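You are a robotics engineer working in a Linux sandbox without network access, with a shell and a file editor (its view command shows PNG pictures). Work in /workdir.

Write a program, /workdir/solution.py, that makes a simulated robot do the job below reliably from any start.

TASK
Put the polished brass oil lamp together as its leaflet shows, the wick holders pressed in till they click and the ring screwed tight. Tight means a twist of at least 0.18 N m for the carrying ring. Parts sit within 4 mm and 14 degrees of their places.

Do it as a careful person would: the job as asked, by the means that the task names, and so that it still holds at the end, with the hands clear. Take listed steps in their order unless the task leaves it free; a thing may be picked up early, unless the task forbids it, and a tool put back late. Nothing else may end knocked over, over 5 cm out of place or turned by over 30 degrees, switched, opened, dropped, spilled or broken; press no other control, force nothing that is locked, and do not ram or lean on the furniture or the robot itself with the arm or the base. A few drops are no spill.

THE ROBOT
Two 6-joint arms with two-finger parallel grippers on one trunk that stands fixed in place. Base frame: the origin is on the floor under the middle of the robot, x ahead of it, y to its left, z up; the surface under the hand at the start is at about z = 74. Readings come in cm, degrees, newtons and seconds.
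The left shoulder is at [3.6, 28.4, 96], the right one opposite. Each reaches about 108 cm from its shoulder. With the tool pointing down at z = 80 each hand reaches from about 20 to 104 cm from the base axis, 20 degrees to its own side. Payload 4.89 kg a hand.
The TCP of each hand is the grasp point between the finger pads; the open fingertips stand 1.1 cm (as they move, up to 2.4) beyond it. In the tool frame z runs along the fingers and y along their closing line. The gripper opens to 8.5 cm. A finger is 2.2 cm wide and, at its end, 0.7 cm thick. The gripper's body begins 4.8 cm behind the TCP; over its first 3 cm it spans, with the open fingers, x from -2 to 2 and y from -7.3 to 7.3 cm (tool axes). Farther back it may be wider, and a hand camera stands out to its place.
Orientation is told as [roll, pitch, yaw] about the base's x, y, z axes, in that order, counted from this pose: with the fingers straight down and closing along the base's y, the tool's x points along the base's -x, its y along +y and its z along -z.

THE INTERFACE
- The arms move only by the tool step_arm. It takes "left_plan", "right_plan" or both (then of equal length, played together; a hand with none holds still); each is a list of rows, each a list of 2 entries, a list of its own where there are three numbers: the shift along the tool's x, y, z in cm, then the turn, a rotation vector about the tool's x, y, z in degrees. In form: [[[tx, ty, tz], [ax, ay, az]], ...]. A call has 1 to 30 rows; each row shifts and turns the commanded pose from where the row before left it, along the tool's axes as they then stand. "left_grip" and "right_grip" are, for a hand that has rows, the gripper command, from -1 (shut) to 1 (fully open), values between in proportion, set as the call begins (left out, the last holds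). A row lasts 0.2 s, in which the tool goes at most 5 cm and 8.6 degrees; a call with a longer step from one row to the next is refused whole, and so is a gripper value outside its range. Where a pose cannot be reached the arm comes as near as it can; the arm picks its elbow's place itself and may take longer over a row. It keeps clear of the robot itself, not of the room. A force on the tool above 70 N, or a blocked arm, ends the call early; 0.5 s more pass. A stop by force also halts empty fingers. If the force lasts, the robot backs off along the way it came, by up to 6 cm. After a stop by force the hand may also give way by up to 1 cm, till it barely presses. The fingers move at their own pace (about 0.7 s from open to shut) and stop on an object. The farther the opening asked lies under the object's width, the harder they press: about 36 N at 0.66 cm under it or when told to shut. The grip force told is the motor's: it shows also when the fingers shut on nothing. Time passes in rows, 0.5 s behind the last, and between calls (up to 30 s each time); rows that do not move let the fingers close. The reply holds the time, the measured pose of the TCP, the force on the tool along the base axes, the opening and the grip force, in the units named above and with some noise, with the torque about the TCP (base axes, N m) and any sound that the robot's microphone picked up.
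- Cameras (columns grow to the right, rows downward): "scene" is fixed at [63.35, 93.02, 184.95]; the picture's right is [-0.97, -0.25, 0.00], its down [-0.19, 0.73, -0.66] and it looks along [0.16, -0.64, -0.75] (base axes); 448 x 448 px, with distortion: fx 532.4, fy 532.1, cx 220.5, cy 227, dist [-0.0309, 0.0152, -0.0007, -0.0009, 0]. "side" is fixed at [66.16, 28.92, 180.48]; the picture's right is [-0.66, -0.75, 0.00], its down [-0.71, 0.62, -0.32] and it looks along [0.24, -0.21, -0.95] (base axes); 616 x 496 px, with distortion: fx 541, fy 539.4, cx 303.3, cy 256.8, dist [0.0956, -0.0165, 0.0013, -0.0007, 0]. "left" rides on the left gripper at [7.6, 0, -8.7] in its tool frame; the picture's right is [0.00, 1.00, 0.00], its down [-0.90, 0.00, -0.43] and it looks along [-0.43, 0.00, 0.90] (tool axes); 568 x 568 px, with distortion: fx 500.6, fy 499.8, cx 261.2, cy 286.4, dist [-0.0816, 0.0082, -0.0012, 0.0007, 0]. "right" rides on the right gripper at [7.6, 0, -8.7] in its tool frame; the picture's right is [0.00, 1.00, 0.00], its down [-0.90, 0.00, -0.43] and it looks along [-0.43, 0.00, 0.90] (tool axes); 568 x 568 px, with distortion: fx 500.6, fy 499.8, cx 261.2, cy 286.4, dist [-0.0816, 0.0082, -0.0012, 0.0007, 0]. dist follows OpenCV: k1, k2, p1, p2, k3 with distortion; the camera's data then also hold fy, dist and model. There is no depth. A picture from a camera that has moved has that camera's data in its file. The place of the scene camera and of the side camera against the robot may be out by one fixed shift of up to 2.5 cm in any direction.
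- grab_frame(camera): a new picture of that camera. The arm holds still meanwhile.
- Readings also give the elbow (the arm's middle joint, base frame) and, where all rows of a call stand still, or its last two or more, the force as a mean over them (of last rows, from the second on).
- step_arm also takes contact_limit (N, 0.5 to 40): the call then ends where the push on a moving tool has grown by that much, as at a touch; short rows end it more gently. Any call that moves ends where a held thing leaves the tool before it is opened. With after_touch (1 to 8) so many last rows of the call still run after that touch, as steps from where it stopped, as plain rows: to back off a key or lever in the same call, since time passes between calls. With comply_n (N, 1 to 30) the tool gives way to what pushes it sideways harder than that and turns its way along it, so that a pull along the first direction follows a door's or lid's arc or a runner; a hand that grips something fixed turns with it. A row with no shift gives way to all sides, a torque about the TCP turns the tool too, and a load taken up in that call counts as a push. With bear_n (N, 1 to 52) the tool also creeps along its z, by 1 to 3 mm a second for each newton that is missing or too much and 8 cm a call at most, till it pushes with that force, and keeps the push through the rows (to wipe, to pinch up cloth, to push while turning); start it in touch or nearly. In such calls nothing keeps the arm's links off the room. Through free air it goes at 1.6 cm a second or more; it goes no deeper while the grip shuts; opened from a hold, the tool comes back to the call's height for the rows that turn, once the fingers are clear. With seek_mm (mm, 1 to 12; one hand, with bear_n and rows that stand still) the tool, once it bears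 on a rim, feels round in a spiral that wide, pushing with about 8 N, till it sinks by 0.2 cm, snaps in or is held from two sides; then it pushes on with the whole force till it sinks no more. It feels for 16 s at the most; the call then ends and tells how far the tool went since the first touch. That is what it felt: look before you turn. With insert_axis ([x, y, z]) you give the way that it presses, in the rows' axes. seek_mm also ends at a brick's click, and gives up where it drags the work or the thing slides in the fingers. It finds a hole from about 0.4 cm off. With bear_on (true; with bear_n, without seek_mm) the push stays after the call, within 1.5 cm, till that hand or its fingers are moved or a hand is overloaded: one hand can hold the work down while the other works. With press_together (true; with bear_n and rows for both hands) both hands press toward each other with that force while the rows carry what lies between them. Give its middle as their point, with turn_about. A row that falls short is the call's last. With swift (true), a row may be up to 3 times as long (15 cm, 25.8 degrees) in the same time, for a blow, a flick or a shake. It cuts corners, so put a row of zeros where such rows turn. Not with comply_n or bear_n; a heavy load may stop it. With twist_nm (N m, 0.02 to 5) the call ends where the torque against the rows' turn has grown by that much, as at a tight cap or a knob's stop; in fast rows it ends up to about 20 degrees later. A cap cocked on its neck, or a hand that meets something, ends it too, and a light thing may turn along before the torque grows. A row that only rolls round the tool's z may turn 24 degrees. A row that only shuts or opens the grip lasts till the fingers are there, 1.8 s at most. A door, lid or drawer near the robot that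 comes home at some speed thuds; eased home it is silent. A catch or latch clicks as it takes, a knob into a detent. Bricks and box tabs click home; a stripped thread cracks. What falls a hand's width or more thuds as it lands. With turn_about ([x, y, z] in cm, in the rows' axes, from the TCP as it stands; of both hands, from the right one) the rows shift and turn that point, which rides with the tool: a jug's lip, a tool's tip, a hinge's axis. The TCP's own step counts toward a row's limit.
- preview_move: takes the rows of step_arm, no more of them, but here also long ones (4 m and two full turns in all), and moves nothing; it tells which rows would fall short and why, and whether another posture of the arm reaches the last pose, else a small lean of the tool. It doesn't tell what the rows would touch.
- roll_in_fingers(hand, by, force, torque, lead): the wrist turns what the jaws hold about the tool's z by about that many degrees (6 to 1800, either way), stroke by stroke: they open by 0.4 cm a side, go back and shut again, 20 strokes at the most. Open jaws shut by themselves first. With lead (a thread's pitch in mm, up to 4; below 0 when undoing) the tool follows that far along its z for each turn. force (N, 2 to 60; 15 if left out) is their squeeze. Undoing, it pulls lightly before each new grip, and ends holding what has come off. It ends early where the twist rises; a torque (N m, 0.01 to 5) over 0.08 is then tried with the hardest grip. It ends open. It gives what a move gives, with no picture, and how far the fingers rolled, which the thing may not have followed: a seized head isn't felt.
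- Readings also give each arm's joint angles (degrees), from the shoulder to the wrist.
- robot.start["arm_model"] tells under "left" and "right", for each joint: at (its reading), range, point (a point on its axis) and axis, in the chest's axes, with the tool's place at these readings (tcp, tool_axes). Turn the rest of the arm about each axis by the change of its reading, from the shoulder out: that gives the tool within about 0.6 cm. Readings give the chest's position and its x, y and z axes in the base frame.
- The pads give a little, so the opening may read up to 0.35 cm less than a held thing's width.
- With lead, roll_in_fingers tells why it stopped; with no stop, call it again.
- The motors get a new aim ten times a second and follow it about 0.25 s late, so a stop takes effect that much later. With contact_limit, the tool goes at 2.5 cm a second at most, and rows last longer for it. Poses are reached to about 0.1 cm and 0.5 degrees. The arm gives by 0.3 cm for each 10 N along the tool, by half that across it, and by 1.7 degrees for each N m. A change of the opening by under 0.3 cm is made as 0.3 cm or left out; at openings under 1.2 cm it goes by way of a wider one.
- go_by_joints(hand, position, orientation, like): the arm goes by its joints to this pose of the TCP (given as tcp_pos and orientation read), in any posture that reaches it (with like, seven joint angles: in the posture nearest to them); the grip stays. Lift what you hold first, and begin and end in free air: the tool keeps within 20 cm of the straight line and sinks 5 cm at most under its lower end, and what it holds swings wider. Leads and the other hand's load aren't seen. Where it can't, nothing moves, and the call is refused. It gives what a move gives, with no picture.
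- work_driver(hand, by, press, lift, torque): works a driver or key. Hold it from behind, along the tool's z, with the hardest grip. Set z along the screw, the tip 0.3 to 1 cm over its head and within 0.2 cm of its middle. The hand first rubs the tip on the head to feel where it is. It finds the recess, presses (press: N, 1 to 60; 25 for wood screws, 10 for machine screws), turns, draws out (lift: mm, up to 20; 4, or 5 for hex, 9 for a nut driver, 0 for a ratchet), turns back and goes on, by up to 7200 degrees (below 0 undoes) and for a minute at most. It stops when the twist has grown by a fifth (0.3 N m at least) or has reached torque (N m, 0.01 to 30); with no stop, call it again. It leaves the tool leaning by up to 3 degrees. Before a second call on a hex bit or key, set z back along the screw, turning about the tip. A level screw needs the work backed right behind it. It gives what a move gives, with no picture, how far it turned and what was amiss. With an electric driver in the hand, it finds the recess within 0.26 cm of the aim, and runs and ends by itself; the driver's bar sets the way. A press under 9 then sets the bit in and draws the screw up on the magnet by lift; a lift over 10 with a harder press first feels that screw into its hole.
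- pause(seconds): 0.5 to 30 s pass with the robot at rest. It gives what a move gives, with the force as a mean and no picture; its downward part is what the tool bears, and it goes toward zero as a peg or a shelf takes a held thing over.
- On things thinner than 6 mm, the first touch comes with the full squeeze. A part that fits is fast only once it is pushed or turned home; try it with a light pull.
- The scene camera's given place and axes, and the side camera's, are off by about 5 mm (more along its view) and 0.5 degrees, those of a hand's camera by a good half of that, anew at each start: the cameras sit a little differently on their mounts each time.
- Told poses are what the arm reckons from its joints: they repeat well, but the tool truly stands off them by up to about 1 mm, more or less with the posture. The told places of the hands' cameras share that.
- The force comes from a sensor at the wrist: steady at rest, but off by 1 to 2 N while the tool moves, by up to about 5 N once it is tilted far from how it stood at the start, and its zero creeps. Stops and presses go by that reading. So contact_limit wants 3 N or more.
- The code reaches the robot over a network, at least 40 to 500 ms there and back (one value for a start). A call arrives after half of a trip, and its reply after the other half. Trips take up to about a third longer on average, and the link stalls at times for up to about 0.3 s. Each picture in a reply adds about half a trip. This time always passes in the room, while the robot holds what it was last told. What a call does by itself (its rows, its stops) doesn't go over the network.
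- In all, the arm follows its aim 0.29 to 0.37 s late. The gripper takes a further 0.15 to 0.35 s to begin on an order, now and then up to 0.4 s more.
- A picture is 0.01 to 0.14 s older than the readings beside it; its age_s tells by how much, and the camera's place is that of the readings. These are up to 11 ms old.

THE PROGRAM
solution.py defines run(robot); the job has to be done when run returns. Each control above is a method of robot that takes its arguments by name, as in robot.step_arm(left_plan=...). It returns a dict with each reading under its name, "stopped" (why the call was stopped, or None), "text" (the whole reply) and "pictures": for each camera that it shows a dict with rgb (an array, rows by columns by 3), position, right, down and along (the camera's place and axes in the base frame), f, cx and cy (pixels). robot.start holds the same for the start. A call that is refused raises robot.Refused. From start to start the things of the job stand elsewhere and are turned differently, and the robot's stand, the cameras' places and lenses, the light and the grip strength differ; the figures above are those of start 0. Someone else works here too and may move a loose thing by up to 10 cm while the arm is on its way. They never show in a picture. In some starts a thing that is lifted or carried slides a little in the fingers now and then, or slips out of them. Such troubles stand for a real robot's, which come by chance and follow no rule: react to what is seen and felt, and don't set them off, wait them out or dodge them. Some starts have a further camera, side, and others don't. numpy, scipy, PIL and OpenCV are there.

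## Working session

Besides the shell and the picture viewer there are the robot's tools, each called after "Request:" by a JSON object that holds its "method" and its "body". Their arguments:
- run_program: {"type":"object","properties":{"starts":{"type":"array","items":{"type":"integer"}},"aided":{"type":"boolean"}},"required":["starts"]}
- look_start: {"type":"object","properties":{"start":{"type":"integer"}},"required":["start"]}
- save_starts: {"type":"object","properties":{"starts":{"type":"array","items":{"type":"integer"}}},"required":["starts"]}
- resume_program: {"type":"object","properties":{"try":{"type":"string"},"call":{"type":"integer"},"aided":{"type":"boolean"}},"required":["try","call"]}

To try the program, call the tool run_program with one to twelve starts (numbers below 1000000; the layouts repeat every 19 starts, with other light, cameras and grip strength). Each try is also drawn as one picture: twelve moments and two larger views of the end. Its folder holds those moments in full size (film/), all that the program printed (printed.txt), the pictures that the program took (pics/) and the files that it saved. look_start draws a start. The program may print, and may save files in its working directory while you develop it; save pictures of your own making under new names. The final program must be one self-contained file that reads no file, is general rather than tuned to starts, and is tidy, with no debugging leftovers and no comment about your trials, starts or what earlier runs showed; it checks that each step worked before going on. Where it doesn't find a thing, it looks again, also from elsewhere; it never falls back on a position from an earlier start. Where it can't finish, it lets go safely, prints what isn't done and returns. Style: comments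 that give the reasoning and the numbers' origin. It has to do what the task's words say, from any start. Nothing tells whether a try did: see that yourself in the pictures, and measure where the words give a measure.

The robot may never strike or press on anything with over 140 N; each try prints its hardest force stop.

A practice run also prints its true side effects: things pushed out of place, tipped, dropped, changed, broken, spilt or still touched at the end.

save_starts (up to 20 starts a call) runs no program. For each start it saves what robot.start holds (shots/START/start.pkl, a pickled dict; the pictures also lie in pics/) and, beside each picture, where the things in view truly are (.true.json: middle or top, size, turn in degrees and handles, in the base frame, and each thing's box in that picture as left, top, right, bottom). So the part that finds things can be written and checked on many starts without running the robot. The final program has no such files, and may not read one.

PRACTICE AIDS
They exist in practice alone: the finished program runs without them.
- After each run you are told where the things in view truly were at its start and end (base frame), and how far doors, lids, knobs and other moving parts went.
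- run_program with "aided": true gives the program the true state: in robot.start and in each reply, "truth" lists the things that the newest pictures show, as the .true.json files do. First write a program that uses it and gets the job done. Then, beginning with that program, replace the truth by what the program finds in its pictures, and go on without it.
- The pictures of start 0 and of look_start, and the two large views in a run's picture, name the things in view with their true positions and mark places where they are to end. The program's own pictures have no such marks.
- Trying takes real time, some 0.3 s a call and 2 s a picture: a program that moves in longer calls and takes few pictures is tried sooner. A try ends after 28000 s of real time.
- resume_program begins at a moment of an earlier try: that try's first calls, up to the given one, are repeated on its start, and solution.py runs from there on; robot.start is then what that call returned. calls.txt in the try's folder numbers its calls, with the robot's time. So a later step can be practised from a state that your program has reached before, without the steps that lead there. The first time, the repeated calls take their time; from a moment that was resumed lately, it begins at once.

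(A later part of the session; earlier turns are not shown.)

```bash
cd /workdir; mkdir -p tmp; python3 -c "
import json,glob,pickle
for s in range(19):
    d=pickle.load(open(f'shots/{s}/start.pkl','rb'))
    print('== start',s, d['left_tcp_pos'], d['right_tcp_pos'], d['left_orientation'], d['right_orientation'], d['chest position'], list(d['pictures']), d['pictures']['left']['rgb'].shape, d['pictures']['left']['f'])
    th={}
    for f in glob.glob(f'shots/{s}/pics/*.true.json'):
        for t in json.load(open(f))['things']:
            th[(t['name'],tuple(t['centre']))]=t
    for k in sorted(th):
        t=th[k]; print('  ',t['name'],t['centre'],t['size'],t['yaw'],t['tilt'],t['foot_top_z'], {a:b for a,b in t.items() if a not in ('name','centre','size','yaw','tilt','foot_top_z','box')} or '')
"
```

```text
== start 0 [64.14, 17.94, 107.59] [66.69, -30.71, 99.1] [-0.1, -0.1, 0.0] [0.0, -0.1, 0.0] [-0.01, -0.0, 96.0] ['scene', 'right', 'left', 'side'] (568, 568, 3) 500.6
   baluster [75.8, 8.1, 76.3] [3.5, 3.5, 4.6] -89.0 0 [74.0, 78.6] 
   carrying ring [78.0, -24.2, 74.9] [4.2, 2.6, 5.4] 113.0 103 [72.9, 76.9] 
   drip pan [87.3, 26.9, 74.9] [12.4, 12.4, 1.8] 92.0 0 [74.0, 75.8] 
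   font lid [77.5, 40.2, 76.1] [4.9, 4.9, 4.2] 122.0 0 [74.0, 78.2] 
   lamp foot [86.0, 5.0, 83.5] [13.4, 13.4, 19.0] -90.0 0 [74.0, 93.0] 
   lamp shade [90.0, -34.8, 78.6] [0.8, 5.0, 8.7] -90.0 0 [74.3, 83.0] 
   lamp shade [90.0, -29.2, 78.6] [0.8, 5.0, 8.7] -90.0 0 [74.3, 83.0] 
   oil font [92.2, -17.6, 75.8] [9.9, 9.9, 3.6] -51.0 0 [74.0, 77.6] 
   shade bracket [88.2, 45.2, 74.7] [16.5, 2.5, 1.4] 58.0 0 [74.0, 75.4] 
   wick holder [74.7, 1.5, 74.7] [1.5, 1.5, 3.1] -101.0 90 [74.0, 75.5] 
   wick holder [75.7, 19.2, 74.7] [1.5, 1.5, 3.1] 57.0 90 [74.0, 75.5] 
   wick holder [79.1, -34.2, 74.7] [1.5, 1.5, 3.1] 119.0 90 [74.0, 75.5] 
   wick holder [87.9, -6.0, 74.7] [1.5, 1.5, 3.1] 154.0 90 [74.0, 75.5] 
== start 1 [65.6, 18.69, 101.3] [66.92, -31.46, 103.38] [0.1, 0.0, 0.0] [0.0, 0.0, -0.1] [-0.02, 0.0, 95.99] ['scene', 'right', 'left', 'side'] (568, 568, 3) 500.6
   baluster [73.5, 24.7, 76.3] [3.5, 3.5, 4.6] -8.0 0 [74.0, 78.6] 
   carrying ring [82.5, -11.8, 74.9] [4.2, 2.6, 5.4] -108.0 103 [72.9, 76.9] 
   drip pan [89.0, 21.4, 74.9] [12.4, 12.4, 1.8] 1.0 0 [74.0, 75.8] 
   font lid [65.0, 23.9, 76.1] [4.9, 4.9, 4.2] -167.0 0 [74.0, 78.2] 
   lamp foot [81.0, 5.0, 83.5] [13.4, 13.4, 19.0] -90.0 0 [74.0, 93.0] 
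   lamp shade [85.0, -34.8, 78.6] [0.8, 5.0, 8.7] -90.0 0 [74.3, 83.0] 
   lamp shade [85.0, -29.2, 78.6] [0.8, 5.0, 8.7] -90.0 0 [74.3, 83.0] 
   oil font [65.3, -0.4, 75.8] [9.9, 9.9, 3.6] 92.0 0 [74.0, 77.6] 
   shade bracket [85.4, 36.3, 74.7] [16.5, 2.5, 1.4] -161.0 0 [74.0, 75.4] 
   wick holder [62.0, -22.2, 74.7] [1.5, 1.5, 3.1] 87.0 90 [74.0, 75.5] 
   wick holder [73.7, -7.0, 74.7] [1.5, 1.5, 3.1] -65.0 90 [74.0, 75.5] 
   wick holder [80.1, -5.0, 74.7] [1.5, 1.5, 3.1] 43.0 90 [74.0, 75.5] 
   wick holder [92.2, -19.5, 74.7] [1.5, 1.5, 3.1] 153.0 90 [74.0, 75.5] 
== start 2 [63.88, 24.8, 105.68] [67.06, -27.63, 99.73] [0.0, 0.0, -0.1] [0.0, 0.0, -0.1] [-0.0, 0.01, 96.0] ['scene', 'right', 'left', 'side'] (568, 568, 3) 500.6
   baluster [63.4, 15.0, 76.3] [3.5, 3.5, 4.6] -5.0 0 [74.0, 78.6] 
   carrying ring [74.1, 0.1, 74.9] [4.2, 2.6, 5.4] -68.0 103 [72.9, 76.9] 
   drip pan [77.7, 32.7, 74.9] [12.4, 12.4, 1.8] 90.0 0 [74.0, 75.8] 
   font lid [67.8, 47.5, 76.1] [4.9, 4.9, 4.2] -121.0 0 [74.0, 78.2] 
   lamp foot [81.0, 15.0, 83.5] [13.4, 13.4, 19.0] -90.0 0 [74.0, 93.0] 
   lamp shade [85.0, -24.8, 78.6] [0.8, 5.0, 8.7] -90.0 0 [74.3, 83.0] 
   lamp shade [85.0, -19.2, 78.6] [0.8, 5.0, 8.7] -90.0 0 [74.3, 83.0] 
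   oil font [87.2, -0.5, 75.8] [9.9, 9.9, 3.6] -91.0 0 [74.0, 77.6] 
   shade bracket [81.9, 49.3, 74.7] [16.5, 2.5, 1.4] -25.0 0 [74.0, 75.4] 
   wick holder [67.9, 20.9, 74.7] [1.5, 1.5, 3.1] 6.0 90 [74.0, 75.5] 
   wick holder [68.9, 11.1, 74.7] [1.5, 1.5, 3.1] 70.0 90 [74.0, 75.5] 
   wick holder [82.4, -12.7, 74.7] [1.5, 1.5, 3.1] 90.0 90 [74.0, 75.5] 
   wick holder [95.9, 10.4, 74.7] [1.5, 1.5, 3.1] 146.0 90 [74.0, 75.5] 
== start 3 [59.42, 17.49, 107.9] [62.4, -34.42, 101.04] [0.0, 0.0, 0.0] [0.0, 0.0, 0.0] [-0.0, -0.0, 96.01] ['scene', 'right', 'left', 'side'] (568, 568, 3) 500.6
   baluster [74.9, 33.6, 76.3] [3.5, 3.5, 4.6] 36.0 0 [74.0, 78.6] 
   carrying ring [61.0, 21.1, 74.9] [4.2, 2.6, 5.4] 68.0 103 [72.9, 76.9] 
   drip pan [92.0, 32.1, 74.9] [12.4, 12.4, 1.8] -119.0 0 [74.0, 75.8] 
   font lid [68.8, 11.0, 76.1] [4.9, 4.9, 4.2] 116.0 0 [74.0, 78.2] 
   lamp foot [81.0, 10.0, 83.5] [13.4, 13.4, 19.0] -90.0 0 [74.0, 93.0] 
   lamp shade [85.0, -29.8, 78.6] [0.8, 5.0, 8.7] -90.0 0 [74.3, 83.0] 
   lamp shade [85.0, -24.2, 78.6] [0.8, 5.0, 8.7] -90.0 0 [74.3, 83.0] 
   oil font [90.4, -13.7, 75.8] [9.9, 9.9, 3.6] 15.0 0 [74.0, 77.6] 
   shade bracket [62.2, 42.2, 74.7] [16.5, 2.5, 1.4] -103.0 0 [74.0, 75.4] 
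   wick holder [64.5, -25.0, 74.7] [1.5, 1.5, 3.1] 88.0 90 [74.0, 75.5] 
   wick holder [71.6, -4.4, 74.7] [1.5, 1.5, 3.1] 91.0 90 [74.0, 75.5] 
   wick holder [75.0, -7.4, 74.7] [1.5, 1.5, 3.1] 98.0 90 [74.0, 75.5] 
   wick holder [81.0, -15.3, 74.7] [1.5, 1.5, 3.1] -15.0 90 [74.0, 75.5] 
== start 4 [57.0, 26.81, 101.22] [63.34, -24.83, 100.35] [-0.1, -0.1, 0.0] [0.0, 0.0, -0.1] [0.0, 0.01, 96.0] ['scene', 'right', 'left', 'side'] (568, 568, 3) 500.6
   baluster [68.1, 51.3, 76.3] [3.5, 3.5, 4.6] 77.0 0 [74.0, 78.6] 
   carrying ring [66.6, 4.8, 74.9] [4.2, 2.6, 5.4] -161.0 103 [72.9, 76.9] 
   drip pan [91.7, 33.3, 74.9] [12.4, 12.4, 1.8] 171.0 0 [74.0, 75.8] 
   font lid [82.0, 59.5, 76.1] [4.9, 4.9, 4.2] 147.0 0 [74.0, 78.2] 
   lamp foot [81.0, 15.0, 83.5] [13.4, 13.4, 19.0] -90.0 0 [74.0, 93.0] 
   lamp shade [85.0, -24.8, 78.6] [0.8, 5.0, 8.7] -90.0 0 [74.3, 83.0] 
   lamp shade [85.0, -19.2, 78.6] [0.8, 5.0, 8.7] -90.0 0 [74.3, 83.0] 
   oil font [82.3, -2.9, 75.8] [9.9, 9.9, 3.6] -6.0 0 [74.0, 77.6] 
   shade bracket [90.9, 46.2, 74.7] [16.5, 2.5, 1.4] -19.0 0 [74.0, 75.4] 
   wick holder [61.8, -11.7, 74.7] [1.5, 1.5, 3.1] -158.0 90 [74.0, 75.5] 
   wick holder [64.8, 21.6, 74.7] [1.5, 1.5, 3.1] -14.0 90 [74.0, 75.5] 
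   wick holder [79.2, -12.4, 74.7] [1.5, 1.5, 3.1] -61.0 90 [74.0, 75.5] 
   wick holder [92.9, -1.1, 74.7] [1.5, 1.5, 3.1] -120.0 90 [74.0, 75.5] 
== start 5 [64.01, 23.87, 104.24] [51.92, -29.32, 107.73] [0.0, 0.0, 0.0] [0.0, 0.0, 0.0] [0.01, -0.01, 96.01] ['scene', 'right', 'left', 'side'] (568, 568, 3) 500.6
   baluster [65.6, 25.1, 76.3] [3.5, 3.5, 4.6] 5.0 0 [74.0, 78.6] 
   carrying ring [94.6, 19.5, 74.9] [4.2, 2.6, 5.4] 152.0 103 [72.9, 76.9] 
   drip pan [78.6, 27.1, 74.9] [12.4, 12.4, 1.8] 49.0 0 [74.0, 75.8] 
   font lid [64.0, 18.4, 76.1] [4.9, 4.9, 4.2] -77.0 0 [74.0, 78.2] 
   lamp foot [81.0, 10.0, 83.5] [13.4, 13.4, 19.0] -90.0 0 [74.0, 93.0] 
   lamp shade [85.0, -29.8, 78.6] [0.8, 5.0, 8.7] -90.0 0 [74.3, 83.0] 
   lamp shade [85.0, -24.2, 78.6] [0.8, 5.0, 8.7] -90.0 0 [74.3, 83.0] 
   oil font [87.2, -4.7, 75.8] [9.9, 9.9, 3.6] 22.0 0 [74.0, 77.6] 
   shade bracket [71.4, 40.3, 74.7] [16.5, 2.5, 1.4] 179.0 0 [74.0, 75.4] 
   wick holder [61.9, -7.6, 74.7] [1.5, 1.5, 3.1] 136.0 90 [74.0, 75.5] 
   wick holder [83.9, -15.2, 74.7] [1.5, 1.5, 3.1] 128.0 90 [74.0, 75.5] 
   wick holder [92.6, -33.7, 74.7] [1.5, 1.5, 3.1] -13.0 90 [74.0, 75.5] 
   wick holder [97.0, -22.3, 74.7] [1.5, 1.5, 3.1] -156.0 90 [74.0, 75.5] 
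== start 6 [59.09, 15.62, 107.49] [51.11, -38.38, 104.76] [0.0, 0.0, 0.0] [-0.1, 0.0, 0.0] [0.02, -0.0, 95.99] ['scene', 'right', 'left', 'side'] (568, 568, 3) 500.6
   baluster [91.8, 9.4, 76.3] [3.5, 3.5, 4.6] 120.0 0 [74.0, 78.6] 
   carrying ring [82.8, -6.6, 74.9] [4.2, 2.6, 5.4] 139.0 103 [72.9, 76.9] 
   drip pan [73.6, 24.1, 74.9] [12.4, 12.4, 1.8] -105.0 0 [74.0, 75.8] 
   font lid [101.7, 26.9, 76.1] [4.9, 4.9, 4.2] -119.0 0 [74.0, 78.2] 
   lamp foot [81.0, 5.0, 83.5] [13.4, 13.4, 19.0] -90.0 0 [74.0, 93.0] 
   lamp shade [85.0, -34.8, 78.6] [0.8, 5.0, 8.7] -90.0 0 [74.3, 83.0] 
   lamp shade [85.0, -29.2, 78.6] [0.8, 5.0, 8.7] -90.0 0 [74.3, 83.0] 
   oil font [72.1, -41.0, 75.8] [9.9, 9.9, 3.6] 161.0 0 [74.0, 77.6] 
   shade bracket [91.6, 40.7, 74.7] [16.5, 2.5, 1.4] -91.0 0 [74.0, 75.4] 
   wick holder [61.8, -16.7, 74.7] [1.5, 1.5, 3.1] 31.0 90 [74.0, 75.5] 
   wick holder [67.1, 5.9, 74.7] [1.5, 1.5, 3.1] -17.0 90 [74.0, 75.5] 
   wick holder [67.4, -5.1, 74.7] [1.5, 1.5, 3.1] -52.0 90 [74.0, 75.5] 
   wick holder [82.8, -13.8, 74.7] [1.5, 1.5, 3.1] -91.0 90 [74.0, 75.5] 
== start 7 [68.05, 32.1, 104.5] [63.52, -23.17, 105.49] [-0.1, 0.0, -0.2] [0.0, 0.0, -0.1] [0.0, -0.02, 96.01] ['scene', 'right', 'left', 'side'] (568, 568, 3) 500.6
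   baluster [96.9, 49.1, 76.3] [3.5, 3.5, 4.6] -29.0 0 [74.0, 78.6] 
   carrying ring [65.8, -29.2, 74.9] [4.2, 2.6, 5.4] 6.0 103 [72.9, 76.9] 
   drip pan [83.6, 36.2, 74.9] [12.4, 12.4, 1.8] -9.0 0 [74.0, 75.8] 
   font lid [69.4, 38.6, 76.1] [4.9, 4.9, 4.2] -97.0 0 [74.0, 78.2] 
   lamp foot [81.0, 10.0, 83.5] [13.4, 13.4, 19.0] -90.0 0 [74.0, 93.0] 
   lamp shade [85.0, -29.8, 78.6] [0.8, 5.0, 8.7] -90.0 0 [74.3, 83.0] 
   lamp shade [85.0, -24.2, 78.6] [0.8, 5.0, 8.7] -90.0 0 [74.3, 83.0] 
   oil font [86.6, -10.3, 75.8] [9.9, 9.9, 3.6] -100.0 0 [74.0, 77.6] 
   shade bracket [61.2, 33.2, 74.7] [16.5, 2.5, 1.4] 92.0 0 [74.0, 75.4] 
   wick holder [67.9, 4.4, 74.7] [1.5, 1.5, 3.1] 127.0 90 [74.0, 75.5] 
   wick holder [70.7, 11.7, 74.7] [1.5, 1.5, 3.1] -90.0 90 [74.0, 75.5] 
   wick holder [74.7, -25.8, 74.7] [1.5, 1.5, 3.1] 135.0 90 [74.0, 75.5] 
   wick holder [75.2, 0.3, 74.7] [1.5, 1.5, 3.1] 158.0 90 [74.0, 75.5] 
== start 8 [51.65, 21.72, 99.05] [61.69, -34.19, 98.88] [-0.1, 0.0, 0.0] [0.0, 0.0, -0.1] [0.01, 0.02, 96.0] ['scene', 'right', 'left', 'side'] (568, 568, 3) 500.6
   baluster [67.8, 26.6, 76.3] [3.5, 3.5, 4.6] -121.0 0 [74.0, 78.6] 
   carrying ring [70.9, -30.8, 74.9] [4.2, 2.6, 5.4] -41.0 103 [72.9, 76.9] 
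   drip pan [85.6, 25.8, 74.9] [12.4, 12.4, 1.8] -89.0 0 [74.0, 75.8] 
   font lid [62.2, 43.8, 76.1] [4.9, 4.9, 4.2] 164.0 0 [74.0, 78.2] 
   lamp foot [81.0, 10.0, 83.5] [13.4, 13.4, 19.0] -90.0 0 [74.0, 93.0] 
   lamp shade [85.0, -29.8, 78.6] [0.8, 5.0, 8.7] -90.0 0 [74.3, 83.0] 
   lamp shade [85.0, -24.2, 78.6] [0.8, 5.0, 8.7] -90.0 0 [74.3, 83.0] 
   oil font [88.4, -6.6, 75.8] [9.9, 9.9, 3.6] -32.0 0 [74.0, 77.6] 
   shade bracket [86.9, 38.0, 74.7] [16.5, 2.5, 1.4] 172.0 0 [74.0, 75.4] 
   wick holder [70.8, 0.0, 74.7] [1.5, 1.5, 3.1] 158.0 90 [74.0, 75.5] 
   wick holder [77.4, -38.9, 74.7] [1.5, 1.5, 3.1] 151.0 90 [74.0, 75.5] 
   wick holder [84.2, -17.6, 74.7] [1.5, 1.5, 3.1] -143.0 90 [74.0, 75.5] 
   wick holder [92.7, 7.9, 74.7] [1.5, 1.5, 3.1] 2.0 90 [74.0, 75.5] 
== start 9 [54.4, 13.63, 104.97] [57.64, -29.09, 105.67] [0.0, 0.0, 0.1] [0.0, 0.0, 0.0] [-0.0, -0.01, 96.02] ['scene', 'right', 'left', 'side'] (568, 568, 3) 500.6
   baluster [66.4, 6.3, 76.3] [3.5, 3.5, 4.6] -85.0 0 [74.0, 78.6] 
   carrying ring [84.3, 20.8, 74.9] [4.2, 2.6, 5.4] 160.0 103 [72.9, 76.9] 
   drip pan [95.8, 34.8, 74.9] [12.4, 12.4, 1.8] -135.0 0 [74.0, 75.8] 
   font lid [66.7, 28.6, 76.1] [4.9, 4.9, 4.2] -176.0 0 [74.0, 78.2] 
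   lamp foot [81.0, 5.0, 83.5] [13.4, 13.4, 19.0] -90.0 0 [74.0, 93.0] 
   lamp shade [85.0, -34.8, 78.6] [0.8, 5.0, 8.7] -90.0 0 [74.3, 83.0] 
   lamp shade [85.0, -29.2, 78.6] [0.8, 5.0, 8.7] -90.0 0 [74.3, 83.0] 
   oil font [81.1, -12.3, 75.8] [9.9, 9.9, 3.6] 59.0 0 [74.0, 77.6] 
   shade bracket [72.2, 46.9, 74.7] [16.5, 2.5, 1.4] -179.0 0 [74.0, 75.4] 
   wick holder [63.2, -31.9, 74.7] [1.5, 1.5, 3.1] -128.0 90 [74.0, 75.5] 
   wick holder [64.6, -5.3, 74.7] [1.5, 1.5, 3.1] -109.0 90 [74.0, 75.5] 
   wick holder [69.8, 13.8, 74.7] [1.5, 1.5, 3.1] -12.0 90 [74.0, 75.5] 
   wick holder [93.2, -30.8, 74.7] [1.5, 1.5, 3.1] 37.0 90 [74.0, 75.5] 
== start 10 [65.15, 32.86, 103.27] [53.08, -17.98, 105.93] [-0.1, 0.0, 0.0] [0.0, 0.0, -0.1] [-0.02, -0.01, 96.01] ['scene', 'right', 'left', 'side'] (568, 568, 3) 500.6
   baluster [70.4, 12.2, 76.3] [3.5, 3.5, 4.6] 93.0 0 [74.0, 78.6] 
   carrying ring [67.8, -2.0, 74.9] [4.2, 2.6, 5.4] 172.0 103 [72.9, 76.9] 
   drip pan [89.0, 31.6, 74.9] [12.4, 12.4, 1.8] -65.0 0 [74.0, 75.8] 
   font lid [73.9, 40.3, 76.1] [4.9, 4.9, 4.2] 114.0 0 [74.0, 78.2] 
   lamp foot [86.0, 15.0, 83.5] [13.4, 13.4, 19.0] -90.0 0 [74.0, 93.0] 
   lamp shade [90.0, -24.8, 78.6] [0.8, 5.0, 8.7] -90.0 0 [74.3, 83.0] 
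   lamp shade [90.0, -19.2, 78.6] [0.8, 5.0, 8.7] -90.0 0 [74.3, 83.0] 
   oil font [85.3, -9.4, 75.8] [9.9, 9.9, 3.6] -157.0 0 [74.0, 77.6] 
   shade bracket [90.3, 55.3, 74.7] [16.5, 2.5, 1.4] 70.0 0 [74.0, 75.4] 
   wick holder [66.4, 26.7, 74.7] [1.5, 1.5, 3.1] -77.0 90 [74.0, 75.5] 
   wick holder [66.5, -18.9, 74.7] [1.5, 1.5, 3.1] 35.0 90 [74.0, 75.5] 
   wick holder [80.1, -27.8, 74.7] [1.5, 1.5, 3.1] -156.0 90 [74.0, 75.5] 
   wick holder [98.9, 9.2, 74.7] [1.5, 1.5, 3.1] 17.0 90 [74.0, 75.5] 
== start 11 [60.92, 11.34, 99.15] [54.32, -37.88, 98.65] [0.0, 0.0, 0.0] [0.0, -0.1, 0.0] [0.01, -0.01, 95.99] ['scene', 'right', 'left', 'side'] (568, 568, 3) 500.6
   baluster [72.8, 15.0, 76.3] [3.5, 3.5, 4.6] 10.0 0 [74.0, 78.6] 
   carrying ring [73.6, 0.1, 74.9] [4.2, 2.6, 5.4] -52.0 103 [72.9, 76.9] 
   drip pan [93.2, 22.4, 74.9] [12.4, 12.4, 1.8] 54.0 0 [74.0, 75.8] 
   font lid [73.6, 29.0, 76.1] [4.9, 4.9, 4.2] -77.0 0 [74.0, 78.2] 
   lamp foot [86.0, 5.0, 83.5] [13.4, 13.4, 19.0] -90.0 0 [74.0, 93.0] 
   lamp shade [90.0, -34.8, 78.6] [0.8, 5.0, 8.7] -90.0 0 [74.3, 83.0] 
   lamp shade [90.0, -29.2, 78.6] [0.8, 5.0, 8.7] -90.0 0 [74.3, 83.0] 
   oil font [86.2, -16.6, 75.8] [9.9, 9.9, 3.6] 104.0 0 [74.0, 77.6] 
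   shade bracket [98.0, 45.6, 74.7] [16.5, 2.5, 1.4] -166.0 0 [74.0, 75.4] 
   wick holder [65.6, -18.6, 74.7] [1.5, 1.5, 3.1] 68.0 90 [74.0, 75.5] 
   wick holder [66.1, -26.3, 74.7] [1.5, 1.5, 3.1] -105.0 90 [74.0, 75.5] 
   wick holder [72.7, -7.6, 74.7] [1.5, 1.5, 3.1] 158.0 90 [74.0, 75.5] 
   wick holder [100.1, 0.2, 74.7] [1.5, 1.5, 3.1] -60.0 90 [74.0, 75.5] 
== start 12 [54.41, 13.43, 105.62] [57.45, -40.8, 102.11] [0.0, -0.1, 0.0] [0.0, 0.0, 0.0] [-0.01, 0.01, 96.01] ['scene', 'right', 'left', 'side'] (568, 568, 3) 500.6
   baluster [65.9, 7.8, 76.3] [3.5, 3.5, 4.6] -89.0 0 [74.0, 78.6] 
   carrying ring [81.8, -7.2, 74.9] [4.2, 2.6, 5.4] 1.0 103 [72.9, 76.9] 
   drip pan [92.5, 27.6, 74.9] [12.4, 12.4, 1.8] -126.0 0 [74.0, 75.8] 
   font lid [69.0, 19.6, 76.1] [4.9, 4.9, 4.2] -100.0 0 [74.0, 78.2] 
   lamp foot [81.0, 5.0, 83.5] [13.4, 13.4, 19.0] -90.0 0 [74.0, 93.0] 
   lamp shade [85.0, -34.8, 78.6] [0.8, 5.0, 8.7] -90.0 0 [74.3, 83.0] 
   lamp shade [85.0, -29.2, 78.6] [0.8, 5.0, 8.7] -90.0 0 [74.3, 83.0] 
   oil font [77.2, -20.5, 75.8] [9.9, 9.9, 3.6] -79.0 0 [74.0, 77.6] 
   shade bracket [75.3, 33.2, 74.7] [16.5, 2.5, 1.4] 96.0 0 [74.0, 75.4] 
   wick holder [59.0, 1.3, 74.7] [1.5, 1.5, 3.1] -43.0 90 [74.0, 75.5] 
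   wick holder [71.3, 10.2, 74.7] [1.5, 1.5, 3.1] 77.0 90 [74.0, 75.5] 
   wick holder [77.0, -36.4, 74.7] [1.5, 1.5, 3.1] 109.0 90 [74.0, 75.5] 
   wick holder [86.2, -13.8, 74.7] [1.5, 1.5, 3.1] 50.0 90 [74.0, 75.5] 
== start 13 [59.98, 42.04, 108.89] [59.8, -20.23, 108.99] [0.0, 0.0, 0.0] [-0.1, -0.1, 0.0] [-0.01, 0.02, 96.0] ['scene', 'right', 'left', 'side'] (568, 568, 3) 500.6
   baluster [70.4, 58.4, 76.3] [3.5, 3.5, 4.6] -118.0 0 [74.0, 78.6] 
   carrying ring [78.9, -7.7, 74.9] [4.2, 2.6, 5.4] -64.0 103 [72.9, 76.9] 
   drip pan [80.2, 36.3, 74.9] [12.4, 12.4, 1.8] -8.0 0 [74.0, 75.8] 
   font lid [67.9, 50.0, 76.1] [4.9, 4.9, 4.2] 0.0 0 [74.0, 78.2] 
   lamp shade [85.0, -24.8, 78.6] [0.8, 5.0, 8.7] -90.0 0 [74.3, 83.0] 
   lamp shade [85.0, -19.2, 78.6] [0.8, 5.0, 8.7] -90.0 0 [74.3, 83.0] 
   oil font [65.8, 13.7, 75.8] [9.9, 9.9, 3.6] -23.0 0 [74.0, 77.6] 
   shade bracket [101.2, 54.9, 74.7] [16.5, 2.5, 1.4] -52.0 0 [74.0, 75.4] 
   wick holder [72.5, -17.0, 74.7] [1.5, 1.5, 3.1] -60.0 90 [74.0, 75.5] 
   wick holder [76.0, -1.0, 74.7] [1.5, 1.5, 3.1] 133.0 90 [74.0, 75.5] 
   wick holder [86.1, -5.5, 74.7] [1.5, 1.5, 3.1] -159.0 90 [74.0, 75.5] 
   wick holder [89.0, -12.7, 74.7] [1.5, 1.5, 3.1] -175.0 90 [74.0, 75.5] 
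== start 14 [64.21, 20.29, 102.74] [62.51, -25.82, 104.09] [0.0, 0.0, 0.0] [-0.2, 0.2, -0.1] [0.01, 0.0, 96.0] ['scene', 'right', 'left', 'side'] (568, 568, 3) 500.6
   baluster [68.1, 36.8, 76.3] [3.5, 3.5, 4.6] -157.0 0 [74.0, 78.6] 
   carrying ring [71.3, 5.8, 74.9] [4.2, 2.6, 5.4] 52.0 103 [72.9, 76.9] 
   drip pan [95.2, 23.7, 74.9] [12.4, 12.4, 1.8] -155.0 0 [74.0, 75.8] 
   font lid [76.1, 35.5, 76.1] [4.9, 4.9, 4.2] 119.0 0 [74.0, 78.2] 
   lamp foot [86.0, 5.0, 83.5] [13.4, 13.4, 19.0] -90.0 0 [74.0, 93.0] 
   lamp shade [90.0, -34.8, 78.6] [0.8, 5.0, 8.7] -90.0 0 [74.3, 83.0] 
   lamp shade [90.0, -29.2, 78.6] [0.8, 5.0, 8.7] -90.0 0 [74.3, 83.0] 
   oil font [91.0, -16.0, 75.8] [9.9, 9.9, 3.6] 150.0 0 [74.0, 77.6] 
   shade bracket [110.1, 38.8, 74.7] [16.5, 2.5, 1.4] -168.0 0 [74.0, 75.4] 
   wick holder [75.2, -2.6, 74.7] [1.5, 1.5, 3.1] -77.0 90 [74.0, 75.5] 
   wick holder [79.2, -19.5, 74.7] [1.5, 1.5, 3.1] 176.0 90 [74.0, 75.5] 
   wick holder [96.0, -28.1, 74.7] [1.5, 1.5, 3.1] -140.0 90 [74.0, 75.5] 
   wick holder [108.9, -35.3, 74.7] [1.5, 1.5, 3.1] -146.0 90 [74.0, 75.5] 
== start 15 [66.39, 42.58, 104.72] [58.87, -15.87, 99.35] [0.0, 0.0, 0.0] [0.1, 0.1, 0.0] [-0.01, 0.02, 96.0] ['scene', 'right', 'left', 'side'] (568, 568, 3) 500.6
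   baluster [63.1, 36.7, 76.3] [3.5, 3.5, 4.6] 129.0 0 [74.0, 78.6] 
   carrying ring [60.3, -8.2, 74.9] [4.2, 2.6, 5.4] 28.0 103 [72.9, 76.9] 
   drip pan [83.9, 36.0, 74.9] [12.4, 12.4, 1.8] 165.0 0 [74.0, 75.8] 
   font lid [78.2, 63.1, 76.1] [4.9, 4.9, 4.2] -42.0 0 [74.0, 78.2] 
   lamp foot [81.0, 20.0, 83.5] [13.4, 13.4, 19.0] -90.0 0 [74.0, 93.0] 
   lamp shade [85.0, -19.8, 78.6] [0.8, 5.0, 8.7] -90.0 0 [74.3, 83.0] 
   lamp shade [85.0, -14.2, 78.6] [0.8, 5.0, 8.7] -90.0 0 [74.3, 83.0] 
   oil font [64.3, 11.5, 75.8] [9.9, 9.9, 3.6] 18.0 0 [74.0, 77.6] 
   shade bracket [70.7, 39.3, 74.7] [16.5, 2.5, 1.4] -78.0 0 [74.0, 75.4] 
   wick holder [70.0, 26.4, 74.7] [1.5, 1.5, 3.1] 155.0 90 [74.0, 75.5] 
   wick holder [78.7, -16.5, 74.7] [1.5, 1.5, 3.1] -80.0 90 [74.0, 75.5] 
   wick holder [84.6, 7.4, 74.7] [1.5, 1.5, 3.1] 147.0 90 [74.0, 75.5] 
   wick holder [95.1, -5.2, 74.7] [1.5, 1.5, 3.1] 18.0 90 [74.0, 75.5] 
== start 16 [61.38, 16.87, 102.78] [72.5, -35.18, 100.91] [0.0, 0.1, 0.1] [-0.1, 0.0, 0.0] [-0.0, 0.01, 96.0] ['scene', 'right', 'left', 'side'] (568, 568, 3) 500.6
   baluster [95.5, 35.8, 76.3] [3.5, 3.5, 4.6] -87.0 0 [74.0, 78.6] 
   carrying ring [64.1, 17.4, 74.9] [4.2, 2.6, 5.4] 113.0 103 [72.9, 76.9] 
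   drip pan [82.4, 30.2, 74.9] [12.4, 12.4, 1.8] 12.0 0 [74.0, 75.8] 
   font lid [72.4, 43.5, 76.1] [4.9, 4.9, 4.2] -64.0 0 [74.0, 78.2] 
   lamp foot [81.0, 10.0, 83.5] [13.4, 13.4, 19.0] -90.0 0 [74.0, 93.0] 
   lamp shade [85.0, -29.8, 78.6] [0.8, 5.0, 8.7] -90.0 0 [74.3, 83.0] 
   lamp shade [85.0, -24.2, 78.6] [0.8, 5.0, 8.7] -90.0 0 [74.3, 83.0] 
   oil font [92.5, -11.0, 75.8] [9.9, 9.9, 3.6] -1.0 0 [74.0, 77.6] 
   shade bracket [64.4, 36.7, 74.7] [16.5, 2.5, 1.4] 76.0 0 [74.0, 75.4] 
   wick holder [60.2, -21.1, 74.7] [1.5, 1.5, 3.1] 86.0 90 [74.0, 75.5] 
   wick holder [72.7, 0.0, 74.7] [1.5, 1.5, 3.1] 172.0 90 [74.0, 75.5] 
   wick holder [74.3, -26.0, 74.7] [1.5, 1.5, 3.1] 175.0 90 [74.0, 75.5] 
   wick holder [84.1, -7.5, 74.7] [1.5, 1.5, 3.1] 28.0 90 [74.0, 75.5] 
== start 17 [51.74, 21.55, 104.45] [69.96, -35.32, 103.68] [0.0, 0.1, 0.0] [-0.4, 0.2, 0.3] [0.02, 0.02, 96.0] ['scene', 'right', 'left', 'side'] (568, 568, 3) 500.6
   baluster [64.2, 20.0, 76.3] [3.5, 3.5, 4.6] 56.0 0 [74.0, 78.6] 
   carrying ring [72.6, -22.4, 74.9] [4.2, 2.6, 5.4] -33.0 103 [72.9, 76.9] 
   drip pan [84.5, 44.2, 74.9] [12.4, 12.4, 1.8] 88.0 0 [74.0, 75.8] 
   font lid [66.8, 9.8, 76.1] [4.9, 4.9, 4.2] -173.0 0 [74.0, 78.2] 
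   lamp foot [81.0, 5.0, 83.5] [13.4, 13.4, 19.0] -90.0 0 [74.0, 93.0] 
   lamp shade [85.0, -34.8, 78.6] [0.8, 5.0, 8.7] -90.0 0 [74.3, 83.0] 
   lamp shade [85.0, -29.2, 78.6] [0.8, 5.0, 8.7] -90.0 0 [74.3, 83.0] 
   oil font [77.2, -10.0, 75.8] [9.9, 9.9, 3.6] -141.0 0 [74.0, 77.6] 
   shade bracket [72.7, 39.6, 74.7] [16.5, 2.5, 1.4] -102.0 0 [74.0, 75.4] 
   wick holder [61.3, -22.1, 74.7] [1.5, 1.5, 3.1] -127.0 90 [74.0, 75.5] 
   wick holder [62.9, -1.2, 74.7] [1.5, 1.5, 3.1] -78.0 90 [74.0, 75.5] 
   wick holder [74.2, 16.3, 74.7] [1.5, 1.5, 3.1] 132.0 90 [74.0, 75.5] 
   wick holder [84.0, -40.6, 74.7] [1.5, 1.5, 3.1] 0.0 90 [74.0, 75.5] 
== start 18 [59.0, 14.13, 104.46] [66.31, -32.62, 108.8] [0.0, 0.0, 0.0] [0.0, 0.0, -0.1] [0.0, -0.0, 96.01] ['scene', 'right', 'left', 'side'] (568, 568, 3) 500.6
   baluster [77.2, 21.7, 76.3] [3.5, 3.5, 4.6] 152.0 0 [74.0, 78.6] 
   carrying ring [82.2, -23.9, 74.9] [4.2, 2.6, 5.4] -77.0 103 [72.9, 76.9] 
   drip pan [90.5, 23.8, 74.9] [12.4, 12.4, 1.8] -56.0 0 [74.0, 75.8] 
   font lid [69.0, 30.8, 76.1] [4.9, 4.9, 4.2] -67.0 0 [74.0, 78.2] 
   lamp foot [86.0, 5.0, 83.5] [13.4, 13.4, 19.0] -90.0 0 [74.0, 93.0] 
   lamp shade [90.0, -34.8, 78.6] [0.8, 5.0, 8.7] -90.0 0 [74.3, 83.0] 
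   lamp shade [90.0, -29.2, 78.6] [0.8, 5.0, 8.7] -90.0 0 [74.3, 83.0] 
   oil font [95.2, -14.8, 75.8] [9.9, 9.9, 3.6] 67.0 0 [74.0, 77.6] 
   shade bracket [83.8, 45.9, 74.7] [16.5, 2.5, 1.4] -67.0 0 [74.0, 75.4] 
   wick holder [64.9, -17.7, 74.7] [1.5, 1.5, 3.1] 104.0 90 [74.0, 75.5] 
   wick holder [68.6, 8.8, 74.7] [1.5, 1.5, 3.1] -64.0 90 [74.0, 75.5] 
   wick holder [76.1, -0.2, 74.7] [1.5, 1.5, 3.1] 38.0 90 [74.0, 75.5] 
   wick holder [84.1, -31.7, 74.7] [1.5, 1.5, 3.1] 156.0 90 [74.0, 75.5] 
```

```bash
cd /workdir; python3 -c "
import cv2,numpy as np
for cam in ['side','scene']:
  ims=[cv2.resize(cv2.imread(f'shots/{s}/pics/000_{cam}.png'),(400,400) if cam=='scene' else (400,322)) for s in range(19)]
  ims.append(ims[0]*0)
  cv2.imwrite(f'tmp/all_{cam}.png',np.vstack([np.hstack(ims[i*5:i*5+5]) for i in range(4)]))
"
```

```text
(no output)
```

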